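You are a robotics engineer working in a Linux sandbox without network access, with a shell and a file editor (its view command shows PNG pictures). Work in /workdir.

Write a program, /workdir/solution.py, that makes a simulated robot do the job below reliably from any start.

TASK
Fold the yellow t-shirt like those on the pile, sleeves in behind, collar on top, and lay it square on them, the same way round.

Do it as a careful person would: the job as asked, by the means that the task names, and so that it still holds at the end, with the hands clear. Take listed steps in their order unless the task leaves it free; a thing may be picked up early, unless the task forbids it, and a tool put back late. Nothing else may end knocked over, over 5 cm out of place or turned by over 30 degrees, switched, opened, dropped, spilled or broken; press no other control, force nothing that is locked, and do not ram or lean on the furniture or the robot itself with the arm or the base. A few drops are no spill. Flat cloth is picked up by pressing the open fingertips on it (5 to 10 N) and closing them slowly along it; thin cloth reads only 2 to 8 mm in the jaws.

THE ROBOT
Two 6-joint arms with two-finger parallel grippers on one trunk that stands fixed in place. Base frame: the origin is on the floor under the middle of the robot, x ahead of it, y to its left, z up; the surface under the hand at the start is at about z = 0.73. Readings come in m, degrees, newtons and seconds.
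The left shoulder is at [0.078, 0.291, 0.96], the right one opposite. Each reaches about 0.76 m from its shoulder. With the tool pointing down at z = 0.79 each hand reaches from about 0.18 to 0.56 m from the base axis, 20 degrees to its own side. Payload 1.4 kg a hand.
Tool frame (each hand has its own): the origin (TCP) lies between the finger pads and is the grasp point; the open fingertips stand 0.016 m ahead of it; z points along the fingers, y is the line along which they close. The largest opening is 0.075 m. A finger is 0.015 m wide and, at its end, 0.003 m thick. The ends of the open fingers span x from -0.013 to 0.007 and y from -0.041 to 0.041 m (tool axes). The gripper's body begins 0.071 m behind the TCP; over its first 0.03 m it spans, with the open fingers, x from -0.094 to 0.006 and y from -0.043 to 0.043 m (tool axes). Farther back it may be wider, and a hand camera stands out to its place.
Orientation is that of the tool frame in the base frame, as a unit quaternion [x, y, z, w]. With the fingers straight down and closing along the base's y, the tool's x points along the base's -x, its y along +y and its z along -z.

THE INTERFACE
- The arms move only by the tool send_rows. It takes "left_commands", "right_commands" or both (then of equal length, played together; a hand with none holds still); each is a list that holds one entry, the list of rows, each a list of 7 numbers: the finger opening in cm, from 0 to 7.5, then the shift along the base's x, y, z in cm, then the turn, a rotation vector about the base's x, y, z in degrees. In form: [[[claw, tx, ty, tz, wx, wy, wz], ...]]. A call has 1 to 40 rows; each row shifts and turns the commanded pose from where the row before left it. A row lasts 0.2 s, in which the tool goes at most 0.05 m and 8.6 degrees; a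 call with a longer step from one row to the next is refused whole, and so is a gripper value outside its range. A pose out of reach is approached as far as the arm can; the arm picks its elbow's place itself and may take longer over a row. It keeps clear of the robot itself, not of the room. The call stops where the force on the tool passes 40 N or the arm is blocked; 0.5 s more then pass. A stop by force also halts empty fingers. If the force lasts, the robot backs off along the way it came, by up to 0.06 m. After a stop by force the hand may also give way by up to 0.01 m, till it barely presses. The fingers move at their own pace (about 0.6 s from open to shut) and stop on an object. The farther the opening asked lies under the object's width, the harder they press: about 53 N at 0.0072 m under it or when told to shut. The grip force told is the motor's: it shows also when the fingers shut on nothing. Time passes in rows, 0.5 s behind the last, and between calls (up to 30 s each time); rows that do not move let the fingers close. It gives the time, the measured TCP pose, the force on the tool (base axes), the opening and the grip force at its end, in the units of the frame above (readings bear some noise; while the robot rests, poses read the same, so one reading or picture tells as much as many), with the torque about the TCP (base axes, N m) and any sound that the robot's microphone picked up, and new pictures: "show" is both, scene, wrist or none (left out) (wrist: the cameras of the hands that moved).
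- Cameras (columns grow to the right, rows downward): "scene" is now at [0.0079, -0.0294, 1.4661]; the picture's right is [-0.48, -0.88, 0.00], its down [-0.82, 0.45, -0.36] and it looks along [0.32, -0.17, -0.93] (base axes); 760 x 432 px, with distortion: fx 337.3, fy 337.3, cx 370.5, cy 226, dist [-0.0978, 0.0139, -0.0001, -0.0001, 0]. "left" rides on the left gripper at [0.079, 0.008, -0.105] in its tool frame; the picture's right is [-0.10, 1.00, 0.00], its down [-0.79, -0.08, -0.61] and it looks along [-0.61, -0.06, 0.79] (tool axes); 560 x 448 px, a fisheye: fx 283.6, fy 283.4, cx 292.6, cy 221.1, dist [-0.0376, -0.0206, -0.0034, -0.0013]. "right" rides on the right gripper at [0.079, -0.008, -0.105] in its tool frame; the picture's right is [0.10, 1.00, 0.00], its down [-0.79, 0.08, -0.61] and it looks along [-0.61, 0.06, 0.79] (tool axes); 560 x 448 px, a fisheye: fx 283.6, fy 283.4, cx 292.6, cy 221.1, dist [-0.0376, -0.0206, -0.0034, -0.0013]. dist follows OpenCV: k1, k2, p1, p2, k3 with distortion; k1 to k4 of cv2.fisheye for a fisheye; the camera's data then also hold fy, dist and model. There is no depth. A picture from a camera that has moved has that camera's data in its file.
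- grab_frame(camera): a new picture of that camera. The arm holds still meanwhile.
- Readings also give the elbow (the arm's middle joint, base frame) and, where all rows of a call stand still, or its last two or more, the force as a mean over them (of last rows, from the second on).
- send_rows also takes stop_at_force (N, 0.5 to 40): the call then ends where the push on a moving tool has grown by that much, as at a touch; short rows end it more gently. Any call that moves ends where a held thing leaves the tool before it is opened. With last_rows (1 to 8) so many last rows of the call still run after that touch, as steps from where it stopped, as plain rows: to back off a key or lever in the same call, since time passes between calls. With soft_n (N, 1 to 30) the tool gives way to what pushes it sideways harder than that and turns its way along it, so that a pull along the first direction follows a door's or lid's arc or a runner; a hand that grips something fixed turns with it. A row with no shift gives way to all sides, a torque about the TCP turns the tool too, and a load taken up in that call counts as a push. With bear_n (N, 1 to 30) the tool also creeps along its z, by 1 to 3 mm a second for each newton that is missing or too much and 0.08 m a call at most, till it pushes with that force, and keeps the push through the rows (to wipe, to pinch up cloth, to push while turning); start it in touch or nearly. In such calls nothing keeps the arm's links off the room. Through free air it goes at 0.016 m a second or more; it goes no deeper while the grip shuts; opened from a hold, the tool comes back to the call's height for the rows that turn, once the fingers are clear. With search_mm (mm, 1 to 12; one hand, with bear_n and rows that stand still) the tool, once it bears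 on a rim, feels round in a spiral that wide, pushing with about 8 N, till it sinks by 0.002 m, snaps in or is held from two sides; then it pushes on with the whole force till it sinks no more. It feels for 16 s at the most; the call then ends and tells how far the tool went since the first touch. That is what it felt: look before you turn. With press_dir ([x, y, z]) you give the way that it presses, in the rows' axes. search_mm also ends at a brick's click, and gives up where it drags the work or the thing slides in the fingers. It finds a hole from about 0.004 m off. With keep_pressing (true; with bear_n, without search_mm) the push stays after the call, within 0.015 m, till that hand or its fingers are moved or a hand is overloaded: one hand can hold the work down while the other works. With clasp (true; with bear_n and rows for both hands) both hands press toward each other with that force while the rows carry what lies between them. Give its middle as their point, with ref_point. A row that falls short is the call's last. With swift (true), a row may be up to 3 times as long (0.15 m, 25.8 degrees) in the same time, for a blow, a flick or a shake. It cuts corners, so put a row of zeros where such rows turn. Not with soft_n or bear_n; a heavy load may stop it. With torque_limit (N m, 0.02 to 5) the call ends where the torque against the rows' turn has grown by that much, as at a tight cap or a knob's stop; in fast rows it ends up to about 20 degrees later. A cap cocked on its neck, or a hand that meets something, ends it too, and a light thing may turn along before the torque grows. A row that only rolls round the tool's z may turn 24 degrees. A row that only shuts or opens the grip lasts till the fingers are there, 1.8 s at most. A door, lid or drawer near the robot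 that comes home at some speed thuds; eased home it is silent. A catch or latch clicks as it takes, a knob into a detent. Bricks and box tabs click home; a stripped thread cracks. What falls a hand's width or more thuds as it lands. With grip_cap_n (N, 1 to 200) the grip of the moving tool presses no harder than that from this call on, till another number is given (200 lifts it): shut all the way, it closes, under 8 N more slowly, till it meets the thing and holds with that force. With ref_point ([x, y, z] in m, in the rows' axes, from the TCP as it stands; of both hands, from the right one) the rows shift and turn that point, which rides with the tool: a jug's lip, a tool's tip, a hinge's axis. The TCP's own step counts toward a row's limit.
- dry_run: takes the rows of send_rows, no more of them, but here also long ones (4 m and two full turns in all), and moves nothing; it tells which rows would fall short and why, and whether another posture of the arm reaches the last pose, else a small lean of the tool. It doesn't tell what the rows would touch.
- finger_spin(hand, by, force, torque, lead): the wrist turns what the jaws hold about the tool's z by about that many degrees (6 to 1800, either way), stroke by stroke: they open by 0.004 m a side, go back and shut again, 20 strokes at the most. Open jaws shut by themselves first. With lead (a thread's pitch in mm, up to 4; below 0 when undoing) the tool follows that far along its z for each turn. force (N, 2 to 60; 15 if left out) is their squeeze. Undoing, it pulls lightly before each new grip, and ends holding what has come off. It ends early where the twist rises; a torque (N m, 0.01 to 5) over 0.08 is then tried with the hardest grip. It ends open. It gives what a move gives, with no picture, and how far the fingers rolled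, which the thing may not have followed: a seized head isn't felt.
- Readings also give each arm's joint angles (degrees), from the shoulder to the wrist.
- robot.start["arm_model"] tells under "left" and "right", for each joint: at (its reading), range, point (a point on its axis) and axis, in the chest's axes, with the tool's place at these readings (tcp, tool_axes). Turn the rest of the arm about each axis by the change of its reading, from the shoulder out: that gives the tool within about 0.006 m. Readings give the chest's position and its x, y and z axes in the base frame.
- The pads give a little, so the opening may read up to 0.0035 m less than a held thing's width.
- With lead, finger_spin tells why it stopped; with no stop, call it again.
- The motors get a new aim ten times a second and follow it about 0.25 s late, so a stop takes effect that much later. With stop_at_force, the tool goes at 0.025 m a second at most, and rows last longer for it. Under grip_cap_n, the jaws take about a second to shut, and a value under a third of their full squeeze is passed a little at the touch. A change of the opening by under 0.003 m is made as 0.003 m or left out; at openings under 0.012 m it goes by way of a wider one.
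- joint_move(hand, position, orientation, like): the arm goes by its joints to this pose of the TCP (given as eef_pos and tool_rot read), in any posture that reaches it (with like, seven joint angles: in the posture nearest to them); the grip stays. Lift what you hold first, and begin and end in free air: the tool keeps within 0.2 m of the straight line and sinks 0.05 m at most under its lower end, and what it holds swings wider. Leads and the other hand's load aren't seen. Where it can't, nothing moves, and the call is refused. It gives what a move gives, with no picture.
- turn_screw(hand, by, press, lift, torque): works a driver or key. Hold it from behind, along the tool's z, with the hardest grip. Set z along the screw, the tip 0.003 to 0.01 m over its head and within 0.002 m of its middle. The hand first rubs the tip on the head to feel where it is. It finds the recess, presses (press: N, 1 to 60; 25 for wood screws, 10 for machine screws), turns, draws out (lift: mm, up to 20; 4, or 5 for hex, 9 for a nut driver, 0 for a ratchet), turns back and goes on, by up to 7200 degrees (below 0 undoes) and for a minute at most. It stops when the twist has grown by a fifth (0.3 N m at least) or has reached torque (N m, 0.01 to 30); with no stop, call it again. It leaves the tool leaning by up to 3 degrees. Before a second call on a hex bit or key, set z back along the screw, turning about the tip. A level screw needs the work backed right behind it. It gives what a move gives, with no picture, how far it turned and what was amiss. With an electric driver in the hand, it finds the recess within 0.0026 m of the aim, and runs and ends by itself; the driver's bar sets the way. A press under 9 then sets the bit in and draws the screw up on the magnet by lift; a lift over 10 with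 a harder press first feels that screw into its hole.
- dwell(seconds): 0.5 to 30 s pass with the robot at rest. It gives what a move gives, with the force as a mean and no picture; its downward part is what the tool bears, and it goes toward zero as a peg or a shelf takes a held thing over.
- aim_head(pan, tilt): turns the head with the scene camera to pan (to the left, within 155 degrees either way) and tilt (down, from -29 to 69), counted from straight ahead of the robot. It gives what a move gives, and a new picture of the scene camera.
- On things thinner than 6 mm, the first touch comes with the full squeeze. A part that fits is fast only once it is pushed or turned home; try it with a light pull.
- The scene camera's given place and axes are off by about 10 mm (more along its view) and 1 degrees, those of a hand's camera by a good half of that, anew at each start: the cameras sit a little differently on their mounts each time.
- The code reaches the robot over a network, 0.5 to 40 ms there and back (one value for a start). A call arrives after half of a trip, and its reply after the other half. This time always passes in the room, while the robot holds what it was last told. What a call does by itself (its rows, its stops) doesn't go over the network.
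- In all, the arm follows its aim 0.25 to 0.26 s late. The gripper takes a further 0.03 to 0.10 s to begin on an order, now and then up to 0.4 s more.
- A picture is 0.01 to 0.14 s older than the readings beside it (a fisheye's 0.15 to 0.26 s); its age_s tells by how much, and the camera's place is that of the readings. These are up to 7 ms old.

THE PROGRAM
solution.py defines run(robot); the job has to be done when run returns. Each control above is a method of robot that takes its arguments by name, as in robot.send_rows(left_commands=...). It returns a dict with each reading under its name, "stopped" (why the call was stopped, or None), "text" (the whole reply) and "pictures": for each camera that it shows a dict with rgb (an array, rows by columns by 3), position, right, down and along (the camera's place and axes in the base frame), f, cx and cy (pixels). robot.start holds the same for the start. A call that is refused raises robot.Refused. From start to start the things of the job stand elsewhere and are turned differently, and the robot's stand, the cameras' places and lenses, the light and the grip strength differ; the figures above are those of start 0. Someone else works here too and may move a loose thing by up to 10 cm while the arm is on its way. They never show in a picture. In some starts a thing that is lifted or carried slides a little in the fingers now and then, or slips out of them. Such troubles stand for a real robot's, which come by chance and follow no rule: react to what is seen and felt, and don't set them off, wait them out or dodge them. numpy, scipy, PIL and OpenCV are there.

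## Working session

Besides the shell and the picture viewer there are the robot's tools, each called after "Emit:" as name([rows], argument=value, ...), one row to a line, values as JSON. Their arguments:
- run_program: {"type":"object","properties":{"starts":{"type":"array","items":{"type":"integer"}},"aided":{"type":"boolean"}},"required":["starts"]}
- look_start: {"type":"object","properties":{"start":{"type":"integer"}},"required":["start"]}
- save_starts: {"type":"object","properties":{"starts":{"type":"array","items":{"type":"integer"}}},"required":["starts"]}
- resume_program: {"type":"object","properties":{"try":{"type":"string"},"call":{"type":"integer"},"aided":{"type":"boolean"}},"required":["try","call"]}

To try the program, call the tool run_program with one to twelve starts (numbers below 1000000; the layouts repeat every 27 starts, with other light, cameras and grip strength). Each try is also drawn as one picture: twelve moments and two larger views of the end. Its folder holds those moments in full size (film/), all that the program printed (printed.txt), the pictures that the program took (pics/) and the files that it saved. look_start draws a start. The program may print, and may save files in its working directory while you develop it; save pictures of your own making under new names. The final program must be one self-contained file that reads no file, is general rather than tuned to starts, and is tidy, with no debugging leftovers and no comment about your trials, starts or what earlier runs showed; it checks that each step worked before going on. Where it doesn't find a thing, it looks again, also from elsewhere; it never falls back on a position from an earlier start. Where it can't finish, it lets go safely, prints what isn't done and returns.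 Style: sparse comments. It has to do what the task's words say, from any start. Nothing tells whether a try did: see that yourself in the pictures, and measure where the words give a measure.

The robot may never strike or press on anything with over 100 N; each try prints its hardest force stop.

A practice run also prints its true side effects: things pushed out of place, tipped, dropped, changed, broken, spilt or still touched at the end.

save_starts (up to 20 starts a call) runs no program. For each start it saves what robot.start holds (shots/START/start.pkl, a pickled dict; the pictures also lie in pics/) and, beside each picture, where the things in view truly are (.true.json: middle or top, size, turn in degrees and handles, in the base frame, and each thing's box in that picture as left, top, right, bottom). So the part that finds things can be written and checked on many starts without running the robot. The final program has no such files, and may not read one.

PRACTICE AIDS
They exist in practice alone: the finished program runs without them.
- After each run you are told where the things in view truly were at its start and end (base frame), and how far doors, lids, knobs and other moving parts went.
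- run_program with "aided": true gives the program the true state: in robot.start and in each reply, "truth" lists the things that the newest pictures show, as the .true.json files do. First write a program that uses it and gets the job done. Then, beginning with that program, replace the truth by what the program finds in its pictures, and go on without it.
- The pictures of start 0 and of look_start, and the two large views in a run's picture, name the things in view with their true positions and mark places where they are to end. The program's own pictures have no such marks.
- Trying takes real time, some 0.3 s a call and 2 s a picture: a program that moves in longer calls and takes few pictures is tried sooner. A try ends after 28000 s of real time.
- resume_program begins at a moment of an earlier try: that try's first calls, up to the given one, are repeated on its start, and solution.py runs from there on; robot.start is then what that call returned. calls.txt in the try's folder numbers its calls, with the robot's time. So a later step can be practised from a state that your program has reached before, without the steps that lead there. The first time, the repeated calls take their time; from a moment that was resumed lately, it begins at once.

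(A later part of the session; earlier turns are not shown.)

View /workdir/v/a.png

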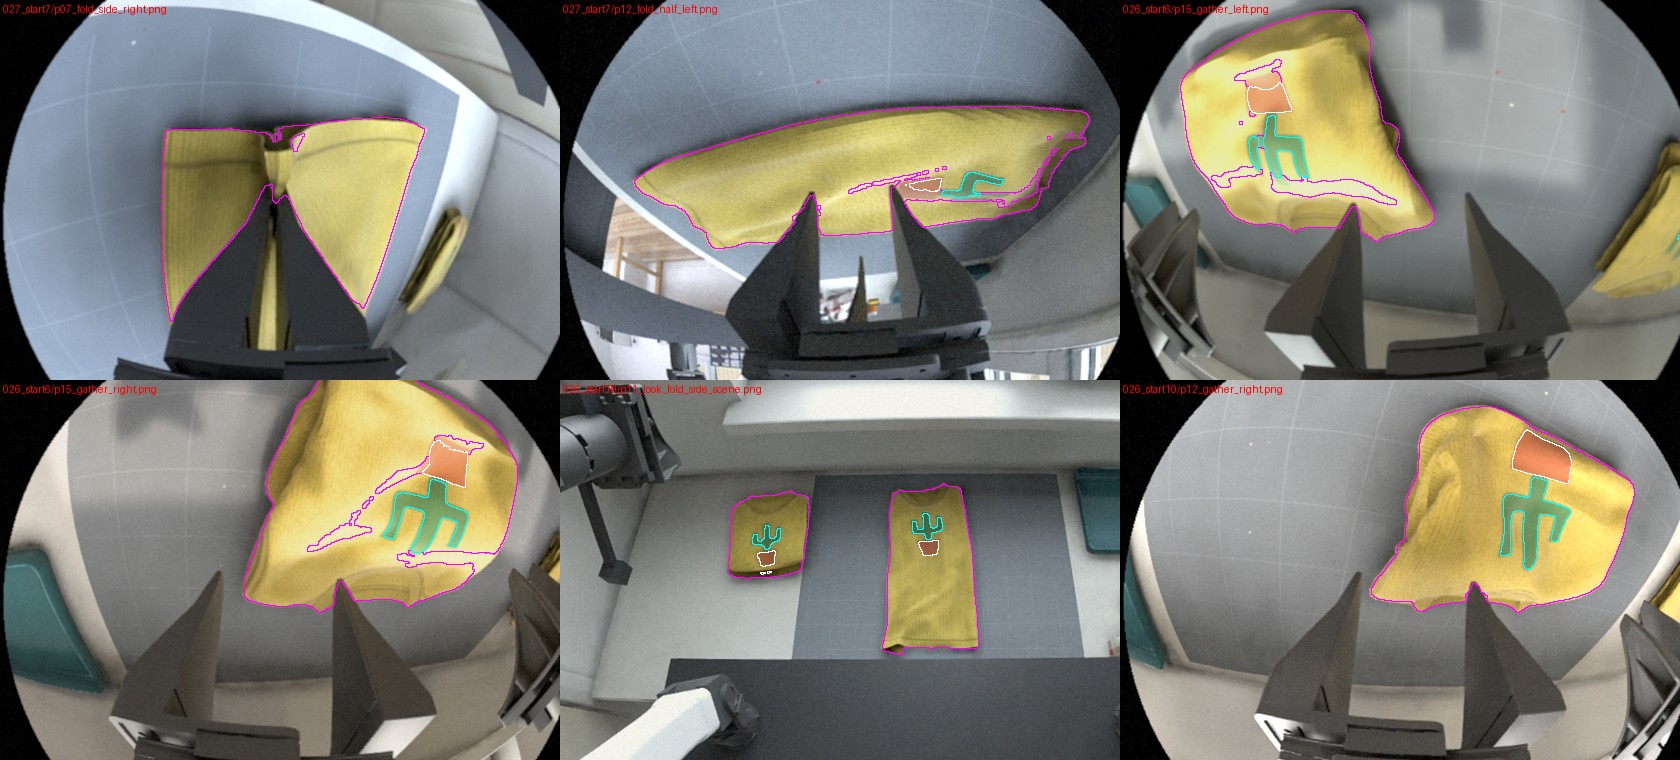

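```bash
cd /workdir && wc -l src/*.py && cat src/1_head.py src/2_kin.py
```

```text
   67 src/1_head.py
  197 src/2_kin.py
  228 src/3_see.py
  418 src/4_job.py
   60 src/5_debug.py
  970 total
"""Folds the flat t-shirt (sides under, then the lower half under) and lays it on the pile."""
import cv2
import numpy as np
from scipy.ndimage import binary_fill_holes, map_coordinates
from scipy.optimize import least_squares
from scipy.spatial.transform import Rotation as Rot

A = np.array
UP = A([0, 0, 1.0])
SIDE = {'left': 1, 'right': -1}
TABLE = 0.73
PILE_HEIGHT = 0.041
TIP = A([0.004, 0, 0.016])


class Unfinished(Exception):
    pass


class Again(Unfinished):
    pass


def unit(a):
    return A([np.cos(np.radians(a)), np.sin(np.radians(a)), 0])


def heading_of(d):
    return np.degrees(np.arctan2(d[1], d[0]))


def dot(a, b):
    return (a * b).sum(-1, keepdims=True)


def other(hand):
    return 'left' if hand == 'right' else 'right'


def turn(angles):
    """(yaw, tilt, lean): tilt points the fingers ahead along yaw, lean to the left of it."""
    a = np.asarray(angles, float)
    return Rot.from_euler('ZXY', a[..., [0, 2, 1]] * [1, 1, -1] + [0, 0, 180], degrees=True)


def angles_of(R):
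    e = (R * turn((0, 0, 0)).inv()).as_euler('ZXY', degrees=True)
    return A([e[0], -e[2], e[1]])


class Frame:
    """A place and heading on the table: u runs toward the collar, v to the left of that."""

    def __init__(self, origin, heading):
        self.origin, self.heading = A([*origin[:2], TABLE]), heading
        self.e, self.n = unit(heading), unit(heading + 90)

    def at(self, u, v=0.0, z=0.0):
        return self.origin + self.e * u + self.n * v + UP * z

    def local(self, P):
        return (P[..., :2] - self.origin[:2]) @ A([self.e[:2], self.n[:2]]).T

    def moved(self, u, v=0.0, angle=0.0):
        return Frame(self.at(u, v), self.heading + angle)


# ---------------------------------------------------------------- the arms' shape and reach

SHELL = A([[x, y, z, 0.004] for x in (-0.092, 0.004) for y in (-0.052, 0.052) for z in (-0.073, -0.101)]
          + [[0.079 + a, b, -0.105 + c, 0.004] for a in (-0.015, 0.015) for b in (-0.015, 0.015) for c in (-0.015, 0.015)]
          + [[-0.06, 0, -0.045, 0.006], [-0.03, 0, -0.02, 0.006], [-0.044, 0, -0.125, 0.033]])
HAND_BALLS = A([[-0.06, -0.025, -0.09, 0.022], [-0.06, 0.025, -0.09, 0.022], [-0.02, -0.02, -0.084, 0.022],
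                [-0.02, 0.02, -0.084, 0.022], [-0.047, 0, -0.135, 0.027], [0.079, 0, -0.11, 0.018],
                [0.04, 0, -0.118, 0.008], [-0.02, 0, -0.035, 0.02], [0, 0, 0, 0.015]])
WRIST_BALLS = A([[0.005, 0.009, 0.031], [0.07, 0.021, 0.032], [0.074, -0.009, 0.03], [0.012, 0.078, 0.037],
                 [0.009, 0.056, 0.045]])
FORE_BALLS = A([[0.008, 0, 0.044], [0.049, 0, 0.03], [0.09, 0.02, 0.033], [0.13, 0.035, 0.038], [0.17, 0.04, 0.04],
                [0.21, 0.04, 0.04], [0.252, 0, 0.05]])
RADII = np.r_[HAND_BALLS[:, 3], WRIST_BALLS[:, 2], FORE_BALLS[:, 2], 0.07, 0.05, 0.045, 0.045]
UPPER, FORE, WRIST = 0.264, 0.2521, 0.0739
STIFFNESS = A([80, 85, 100, 18, 20, 30])


def chain(hand, tip, M):
    """Joint places, joint axes and joint overshoots of an arm, for tool axes M (n, 3, 3)."""
    base = A([0.06, 0.3 * SIDE[hand], 0.96])
    wrist = tip - M @ (TIP + [0.044, 0, 0.1675])
    er = (wrist - base) * [1, 1, 0]
    er /= np.sqrt(dot(er, er))
    z = M[..., 2]
    pitch = np.arctan2(dot(z, er), z[:, 2:]) % (2 * np.pi)
    fore = wrist - WRIST * (np.sin(pitch) * er + np.cos(pitch) * UP)
    r, h = dot(fore - base, er) - 0.02, fore[:, 2:] - base[2]
    span = np.hypot(r, h)
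    bend = np.arccos(np.clip((span ** 2 - UPPER ** 2 - FORE ** 2) / (2 * UPPER * FORE), -1, 1))
    q2 = np.arctan2(r, h) - np.arctan2(FORE * np.sin(bend), UPPER + FORE * np.cos(bend))
    q4 = np.degrees(pitch - q2 - bend) - 13.74
    out = np.sin(pitch) * UP - np.cos(pitch) * er
    q6 = np.degrees(np.arctan2(dot(M[..., 1], out), -dot(M[..., 0], out)))
    shoulder = base + 0.02 * er
    elbow = shoulder + UPPER * (np.sin(q2) * er + np.cos(q2) * UP)
    across = np.cross(UP, er)
    places = np.stack([base + 0 * er, shoulder, elbow, fore, wrist, wrist], 1)
    axes = np.stack([UP + 0 * er, across, across, across, out, z], 1)
    return places, axes, np.hstack([span - 0.497, 0.15 - span, 0.002 * (abs(q4) - 82), 0.002 * (abs(q6) - 112)])


def pressing(hand, tip, R, force):
    """The pose to ask of the soft joints so that the tip stays in its pose and presses down with this force."""
    if not force:
        return tip, R
    places, axes, _ = chain(hand, tip, R.as_matrix()[None])
    bends = -force * np.cross(axes[0], tip - places[0])[:, 2] / STIFFNESS
    for place, axis, bend in list(zip(places[0], axes[0], bends))[::-1]:
        spin = Rot.from_rotvec(axis * bend)
        tip, R = place + spin.apply(tip - place), spin * R
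    return tip, R


def arm_balls(hand, tip, M):
    places, axes, joints = chain(hand, tip, M)
    shoulder, elbow, fore, wrist = (places[:, i, None] for i in range(1, 5))
    along = (elbow - fore) / FORE
    balls = [tip + (HAND_BALLS[:, :3] - TIP) @ M.transpose(0, 2, 1),
             wrist + WRIST_BALLS[:, :1] * axes[:, 4, None] + WRIST_BALLS[:, 1:2] * (fore - wrist) / WRIST,
             fore + FORE_BALLS[:, :1] * along + FORE_BALLS[:, 1:2] * np.cross(axes[:, 2, None], along),
             shoulder + (elbow - shoulder) * A([[0], [0.25], [0.5], [0.75]])]
    return np.hstack(balls), joints


def outside(*gaps):
    g = np.stack(gaps)
    return np.sqrt((np.maximum(g, 0) ** 2).sum(0)) + np.minimum(g.max(0), 0)


class Stop:
    """A point of a path: fingertip places on the map, tool angles and opening (cm) by hand."""

    def __init__(self, tips, angles=None, claw=None, press=0.0, step=0.04, rows=1):
        self.tips, self.angles, self.press, self.step, self.rows = tips, angles or {}, press, step, rows
        self.claw = claw if isinstance(claw, dict) else {} if claw is None else dict.fromkeys(tips, claw)


class Room:
    """What the arms have to keep clear of: table, walls, sill, stand, pile and each other."""

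    def __init__(self, drift, wall, pile):
        self.drift, self.wall, self.pile, self.pile_height = drift, wall, pile, PILE_HEIGHT
        self.side = max(0.58, pile.origin[1] + 0.25)

    def strain(self, tips, angles):
        """Overshoots (m) of reach and clearance for angles (n, hands, 3)."""
        over, arms = [], []
        for i, (hand, tip) in enumerate(tips.items()):
            M = turn(angles[:, i]).as_matrix()
            tip = tip - self.drift[hand]
            balls, joints = arm_balls(hand, tip, M)
            arms.append(balls)
            P = np.hstack([tip + (SHELL[:, :3] - TIP) @ M.transpose(0, 2, 1), balls[:, 9:15]])
            x, y, z = np.moveaxis(P, -1, 0)
            stand = np.minimum(outside(x - 0.165, z - 0.865, 0.79 - z), outside(np.hypot(x - 0.06, abs(y) - 0.3) - 0.068, z - 1.02))
            P = P + self.drift[hand]
            x, y, z = np.moveaxis(P, -1, 0)
            u, v = np.moveaxis(abs(self.pile.local(P)), -1, 0)
            gaps = [np.where(np.arange(P.shape[1]) < 16, z - TABLE, 1), self.wall - x, self.side - y, stand,
                    outside(self.wall - 0.062 - x, abs(z - 0.915) - 0.02) - 0.014,
                    outside(u - 0.105, v - 0.095, z - TABLE - self.pile_height)]
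            over += [joints, 0.012 - (np.stack(gaps, 1) - np.r_[SHELL[:, 3], RADII[9:15] + 0.003]).min(2)]
        if len(arms) == 2:
            apart = np.linalg.norm(arms[0][:, :, None] - arms[1][:, None], axis=3) - RADII[:, None] - RADII
            over.append(0.036 - apart.min((1, 2))[:, None])
        return np.hstack(over)

    def postures(self, stop, stiff=(1.5, 1, 1), guess=None):
        """The angles nearest to the stop's that are in reach and clear, their overshoot and their cost."""
        hands = list(stop.tips)
        wish = A([stop.angles[h] for h in hands], float).ravel()
        weight = A([stiff[h] if isinstance(stiff, dict) else stiff for h in hands]).ravel()

        def cost(X):
            over = self.strain(stop.tips, X.reshape(len(X), -1, 3))
            return np.hstack([(X - wish) * weight, 8000 * np.maximum(over, 0)])

        def slope(x):
            c = cost(np.vstack([x, x + 0.05 * np.eye(len(x))]))
            return (c[1:] - c[0]).T / 0.05

        first = A([{**stop.angles, **(guess or {})}[h] for h in hands], float).ravel()
        best = None
        for k in ([0, 0, 0], [0, 20, 0], [0, -12, 0], [25, 10, 0], [-25, 10, 0]):
            fit = least_squares(lambda x: cost(x[None])[0], first + np.tile(k, len(hands)), slope, max_nfev=25, xtol=1e-3, ftol=1e-3)
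            if best is None or fit.cost < best.cost:
                best = fit
            if best.fun[len(wish):].max() < 12:
                break
        return dict(zip(hands, best.x.reshape(-1, 3))), best.fun[len(wish):].max() / 8000, best.cost

    def route(self, stops, stiff=(1.5, 1, 1), guess=None):
        for stop in stops:
            stop.angles = guess = self.postures(stop, stiff, guess)[0]
        return stops


class Arms:
    """Plays paths as rows. A hand's drift is its fingertips' place on the map less their reading."""

    def __init__(self, robot):
        self.robot, self.last = robot, robot.start
        self.aim = {h: self.read(h) for h in SIDE}
        self.asked = dict(self.aim)
        self.claw = {h: min(7.5, 100 * self.gap(h)) for h in SIDE}
        self.drift = {h: np.zeros(3) for h in SIDE}

    def read(self, hand):
        R = Rot.from_quat(self.last[hand + '_tool_rot'])
        return A(self.last[hand + '_eef_pos']) + R.apply(TIP), R

    def gap(self, hand):
        return self.last[hand + '_finger_gap']

    def tip(self, hand):
        return self.aim[hand][0] + self.drift[hand]

    def angles(self):
        return {h: angles_of(self.aim[h][1]) for h in SIDE}

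    def rows(self, stops):
        rows = {h: [] for h in SIDE if any(h in stop.tips for stop in stops)}
        for stop in stops:
            before, claws = dict(self.asked), dict(self.claw)
            for h, tip in stop.tips.items():
                self.aim[h] = tip - self.drift[h], turn(stop.angles[h]) if h in stop.angles else self.aim[h][1]
                self.asked[h] = pressing(h, *self.aim[h], stop.press)
            self.claw.update(stop.claw)
            shifts = {h: self.asked[h][0] - before[h][0] for h in rows}
            spins = {h: (self.asked[h][1] * before[h][1].inv()).as_rotvec(degrees=True) for h in rows}
            n = int(np.ceil(max(stop.rows, *(np.linalg.norm(shifts[h]) / stop.step for h in rows),
                                *(np.linalg.norm(spins[h]) / 8 for h in rows))))
            f = np.arange(n + 1)[:, None] / n
            for h in rows:
                tcp = shifts[h] * f - (Rot.from_rotvec(spins[h] * f, degrees=True) * before[h][1]).apply(TIP)
                claw = np.clip(claws[h] + (self.claw[h] - claws[h]) * f[1:], 0, 7.5)
                rows[h] += np.hstack([claw, 100 * np.diff(tcp, axis=0), np.tile(spins[h] / n, (n, 1))]).tolist()
        return rows

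    def go(self, stops, show=None):
        """True if the whole path was played."""
        rows = self.rows(stops)
        count = len(next(iter(rows.values())))
        for i in range(0, count, 40):
            extra = {'show': show} if show and i + 40 >= count else {}
            self.last = self.robot.send_rows(**{h + '_commands': [r[i:i + 40]] for h, r in rows.items()}, **extra)
            if self.last['stopped'] or 'out of reach' in self.last['text']:
                for h in rows:
                    self.aim[h] = self.asked[h] = self.read(h)
                return False
        return True

    def must(self, stops, show=None):
        if not self.go(stops, show):
            raise Again('an arm is held up on its way')
```

```bash
cd /workdir && cat src/3_see.py
```

```text
# ---------------------------------------------------------------- seeing

RES = 0.002
ORIGIN = A([0.08, -0.56])
GRID = ORIGIN + RES * np.stack(np.mgrid[:370, :660], -1)
HALF = [(0, 0.1505), (0.232, 0.15), (0.217, 0.187), (0.299, 0.238), (0.323, 0.2), (0.347, 0.157), (0.361, 0.122),
        (0.382, 0.069), (0.397, 0.051), (0.387, 0.031), (0.384, 0.012)]
OUTLINE = HALF + [(u, -v) for u, v in HALF[::-1]]
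LENGTH, PRINT = 0.397, 0.269


def axes_of(cam):
    return A([cam['right'], cam['down'], cam['along']])


def project(cam, P):
    x, y, z = np.moveaxis((P - cam['position']) @ axes_of(cam).T, -1, 0)
    k = cam['dist']
    if cam['model'] == 'fisheye':
        r = np.hypot(x, y) + 1e-12
        t = np.arctan2(r, z)
        scale = t * np.polyval([*k[3::-1], 1], t * t) / r
    else:
        z = np.maximum(z, 0.05)
        scale = np.polyval([k[4], k[1], k[0], 1], np.minimum((x * x + y * y) / z ** 2, 3)) / z
    return np.stack([cam['f'] * x * scale + cam['cx'], cam['fy'] * y * scale + cam['cy']], -1)


def fisheye_rays(cam, pixels):
    p = (pixels - [cam['cx'], cam['cy']]) / [cam['f'], cam['fy']]
    r = t = np.sqrt(dot(p, p)) + 1e-9
    for _ in range(8):
        t = r / np.polyval([*cam['dist'][3::-1], 1], np.minimum(t * t, 1.3))
    return np.hstack([p / r * np.sin(t), np.cos(t)]) @ axes_of(cam)


def morph(mask, kind, size):
    return cv2.morphologyEx(mask.astype('u1'), kind, np.ones((size, size), 'u1')) > 0


def colours(rgb):
    """Masks of the cloth, and of the green and red parts of its print."""
    r, g, b = np.moveaxis(cv2.GaussianBlur(np.ascontiguousarray(rgb), (0, 0), 0.7).astype('f4'), -1, 0)
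    top, tint, size = np.maximum(r, g) + 12, np.log((r + 4) / (g + 4)), rgb.shape[0] // 5 | 1
    yellow = (np.minimum(r, g) - b) / top > 0.3
    plain = (yellow & (abs(tint - 0.15) < 0.2)).astype('f4')
    usual = (cv2.blur(tint * plain, (size, size)) + 0.0015) / (cv2.blur(plain, (size, size)) + 0.01)
    inside = morph(yellow, cv2.MORPH_CLOSE, size)
    green = inside & (tint < usual - 0.27) & ((g - b) / top > 0.14)
    red = inside & (tint > np.maximum(usual + 0.27, 0.38)) & ((r - b) / top > 0.45)
    return morph(yellow | green | red, cv2.MORPH_CLOSE, 3), green, red


def largest(mask):
    """The mask without its lesser pieces."""
    _, label, stats, _ = cv2.connectedComponentsWithStats(mask.astype('u1'))
    area = np.r_[0, stats[1:, cv2.CC_STAT_AREA]]
    return (area > 0.3 * area.max())[label]


def pieces(mask, least):
    count, label, stats, _ = cv2.connectedComponentsWithStats(mask.astype('u1'))
    return [label == i for i in range(1, count) if stats[i, cv2.CC_STAT_AREA] * RES ** 2 > least]


def border(mask):
    """Places (row, column) half way between the pixels of a mask and their neighbours outside it."""
    return np.vstack([np.argwhere(mask[1:] != mask[:-1]) + [0.5, 0], np.argwhere(mask[:, 1:] != mask[:, :-1]) + [0, 0.5]])


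def distance_field(mask):
    outer, inner = (cv2.distanceTransform(m.astype('u1'), cv2.DIST_L2, 0) for m in (~mask, mask))
    field = np.where(mask, 0.5 - inner, np.minimum(outer, 200) - 0.5) * RES
    return lambda P: map_coordinates(field, ((P[:, :2] - ORIGIN) / RES).T, order=1, mode='nearest')


def drawn(shirt):
    corners = (A([shirt.at(u, v)[:2] for u, v in OUTLINE]) - ORIGIN)[:, ::-1] / RES
    return cv2.fillPoly(np.zeros(GRID.shape[:2], 'u1'), [np.round(corners * 16).astype('i4')], 1, shift=4) > 0


class Layer:
    """Edges on the map that a hand camera's edges of the same colour mask are matched with."""

    def __init__(self, colour, mask, height, blur, trusted=None):
        self.colour, self.field, self.z, self.blur = colour, distance_field(mask), TABLE + height, blur
        self.trusted = trusted or (lambda P: True)


class View:
    """The scene picture as seen from straight above, true for things of the given height."""

    def __init__(self, cam, height):
        self.height = height
        pixels = project(cam, np.dstack([GRID, np.full(GRID.shape[:2], TABLE + height)])).astype('f4')
        self.rgb = cv2.remap(np.ascontiguousarray(cam['rgb']), pixels[..., 0], pixels[..., 1], cv2.INTER_CUBIC)
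        self.cloth, self.green, self.red = colours(self.rgb)

    def prints(self):
        """A frame for each print in view, at the middle of its green part."""
        pots = [GRID[m].mean(0) for m in pieces(self.red, 2e-4)]
        found = []
        for m in pieces(morph(self.green, cv2.MORPH_DILATE, 3), 8e-4):
            plant = GRID[m & self.green].mean(0)
            pot = min(pots, key=lambda p: np.linalg.norm(p - plant), default=plant)
            if 0.025 < np.linalg.norm(plant - pot) < 0.07:
                found.append(Frame(plant, heading_of(plant - pot)))
        return found

    def garment(self, mark):
        """The cloth that bears this print."""
        cell = tuple(np.round((mark.origin[:2] - ORIGIN) / RES).astype(int))
        for m in pieces(morph(self.cloth, cv2.MORPH_OPEN, 3), 0.01):
            m = binary_fill_holes(m)
            if m[cell]:
                return m
        raise Again('no cloth is seen round the print')

    def sides(self, frame, mask, rows):
        """The left and right edges (v) of the cloth at these places along it (u)."""
        u, v = frame.local(GRID[mask]).T
        bands = [v[abs(u - row) < 0.004] for row in rows]
        return A([(b.max(), b.min()) if len(b) else (0, 0) for b in bands])

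    def straightened(self, mark, mask, first, last):
        """The print's frame, set on the line midway between the cloth's sides."""
        rows = np.linspace(first, last, 15)
        middle = self.sides(mark, mask, rows).mean(1)
        i, j = np.triu_indices(len(rows), 3)
        slope = np.median((middle[j] - middle[i]) / (rows[j] - rows[i]))
        return mark.moved(0, np.median(middle - slope * rows), np.degrees(slope))

    def print_layers(self, blur):
        return [Layer(1, self.green, self.height, blur), Layer(2, self.red, self.height, blur)]

    def wall(self, shirt):
        """The mat's far edge shows where the wall begins."""
        collar = shirt.at(LENGTH)
        level = np.log(np.median(self.rgb[:, abs(GRID[0, :, 1] - collar[1]) < 0.17, 0], 1) + 8.0)
        x, rise = GRID[2:-2, 0, 0], level[4:] - level[:-4]
        edges = x[(x > collar[0] + 0.006) & (x < collar[0] + 0.25) & (rise > 0.13)]
        return (edges[0] if len(edges) else collar[0]) + 0.017

    def flat_shirt(self, mark, folded=0):
        """The frame of a flat shirt (origin at the hem), the share of its outline that agrees, and its scale."""
        def open_part(uv):
            return (uv[:, 0] > 0.06) & (abs(uv[:, 1]) < 0.27) & (uv[:, 1] * folded < 0.045)

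        model, frame = Frame((0.3, 0), 0), mark.moved(-PRINT)
        field = distance_field(drawn(model))
        P = ORIGIN + RES * border(self.garment(mark))
        P = P[open_part(frame.local(P))]

        def misses(x):
            return np.r_[field(Frame(x[:2], x[2]).local(P) / x[3] + model.origin[:2]), (x[3] - 1) * (5 if folded else 0.2)]

        x = [*frame.origin[:2], frame.heading, 1]
        for scale in (0.01, 0.003):
            x = least_squares(misses, x, loss='soft_l1' if scale > 0.005 else 'cauchy', f_scale=scale, x_scale=[0.01, 0.01, 2, 0.02]).x
        frame = Frame(x[:2], x[2]).moved((x[3] - 1) * PRINT)
        rim = ORIGIN + RES * border(drawn(frame))
        return frame, np.mean(abs(distance_field(self.cloth)(rim[open_part(frame.local(rim))])) < 0.012), x[3]


def finger_ends(tip, R, gap):
    return tip + R.apply([[0.003, s * (gap / 2 + 0.0015), 0] for s in (-1, 1)])


def lens_shift(cam, tip, R, gap):
    """The hand camera's true place less its given one (tool axes), from the dark fingertips against the cloth."""
    red = cv2.GaussianBlur(np.ascontiguousarray(cam['rgb']), (0, 0), 0.6)[..., 0].astype('f4')
    ends, seen = finger_ends(tip, R, gap), []
    for col, row in np.round(project(cam, ends)).astype(int):
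        patch = red[row - 45:row + 55, col - 45:col + 46]
        dark = patch < 0.5 * (np.percentile(patch[:12], 30) + np.percentile(patch[-15:], 10))
        label = cv2.connectedComponents(dark.astype('u1'))[1]
        finger = np.argwhere(label == np.bincount(label[-1], dark[-1]).argmax())
        top = finger[:, 0].min()
        if top < 3:
            return None
        seen.append([col - 45 + finger[finger[:, 0] < top + 3, 1].mean(), row - 45 + top])
    rays = fisheye_rays(cam, A(seen))
    across = np.eye(3) - rays[:, :, None] * rays[:, None]
    shift = R.inv().apply(np.linalg.solve(across.sum(0), np.einsum('nij,nj->i', across, ends)) - cam['position'])
    return shift if np.linalg.norm(shift) < 0.035 else None


def locate(cam, tip, R, gap, layers, prior, doubt):
    """The fingertips' place on the map less their reading, and the share of the picture's edges that agree."""
    cloth, *prints = colours(cam['rgb'])
    masks = [largest(cloth), *prints]
    ends = project(cam, finger_ends(tip, R, gap))
    middle, span = ends.mean(0), abs(ends[1, 0] - ends[0, 0]) / 2
    sets = []
    for layer in layers:
        pixels = border(masks[layer.colour])[::5, ::-1]
        right, down = (pixels - middle).T
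        free = ((down < -12) | (abs(right) > span + 25 + 0.8 * down)) & (down < 110)
        free &= np.hypot(pixels[:, 0] - cam['cx'], pixels[:, 1] - cam['cy']) < 0.93 * cam['f']
        rays = fisheye_rays(cam, pixels[free])
        reach = (layer.z - cam['position'][2]) / np.minimum(rays[:, 2], -1e-3)
        P = cam['position'] + prior + rays * reach[:, None]
        keep = (reach < 0.35) & (rays[:, 2] < -0.25) & (abs(layer.field(P)) < 0.1) & layer.trusted(P)
        sets.append((rays[keep], layer, np.hypot(layer.blur, 0.007 * reach[keep] / rays[keep, 2])))
    count = sum(len(rays) for rays, *_ in sets)
    if count < 25:
        return prior, 0.0

    def misses(x):
        spin = Rot.from_rotvec(x[3:]).as_matrix()
        eye, out = tip + x[:3] + spin @ (cam['position'] - tip), []
        for rays, layer, blur in sets:
            rays = rays @ spin.T
            out.append(layer.field(eye + rays * (layer.z - eye[2]) / np.minimum(rays[:, 2:], -0.05)) / blur)
        return np.concatenate(out)

    spread = A([doubt, doubt, 0.003, 0.05, 0.05, 0.06])
    x = start = np.r_[prior, 0, 0, 0]
    for wide in (8, 3, 1.2):
        def cost(x):
            m = misses(x)
            return np.r_[np.sign(m) * wide * np.sqrt(np.log1p((m / wide) ** 2) * 25 / count), (x - start) / spread]

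        x = least_squares(cost, x, x_scale=spread, max_nfev=25, xtol=1e-4, ftol=1e-4).x
    locate.info = x, count  # DEBUG
    return x[:3] * [1, 1, 0], np.mean(abs(misses(x)) < 1.5)
```

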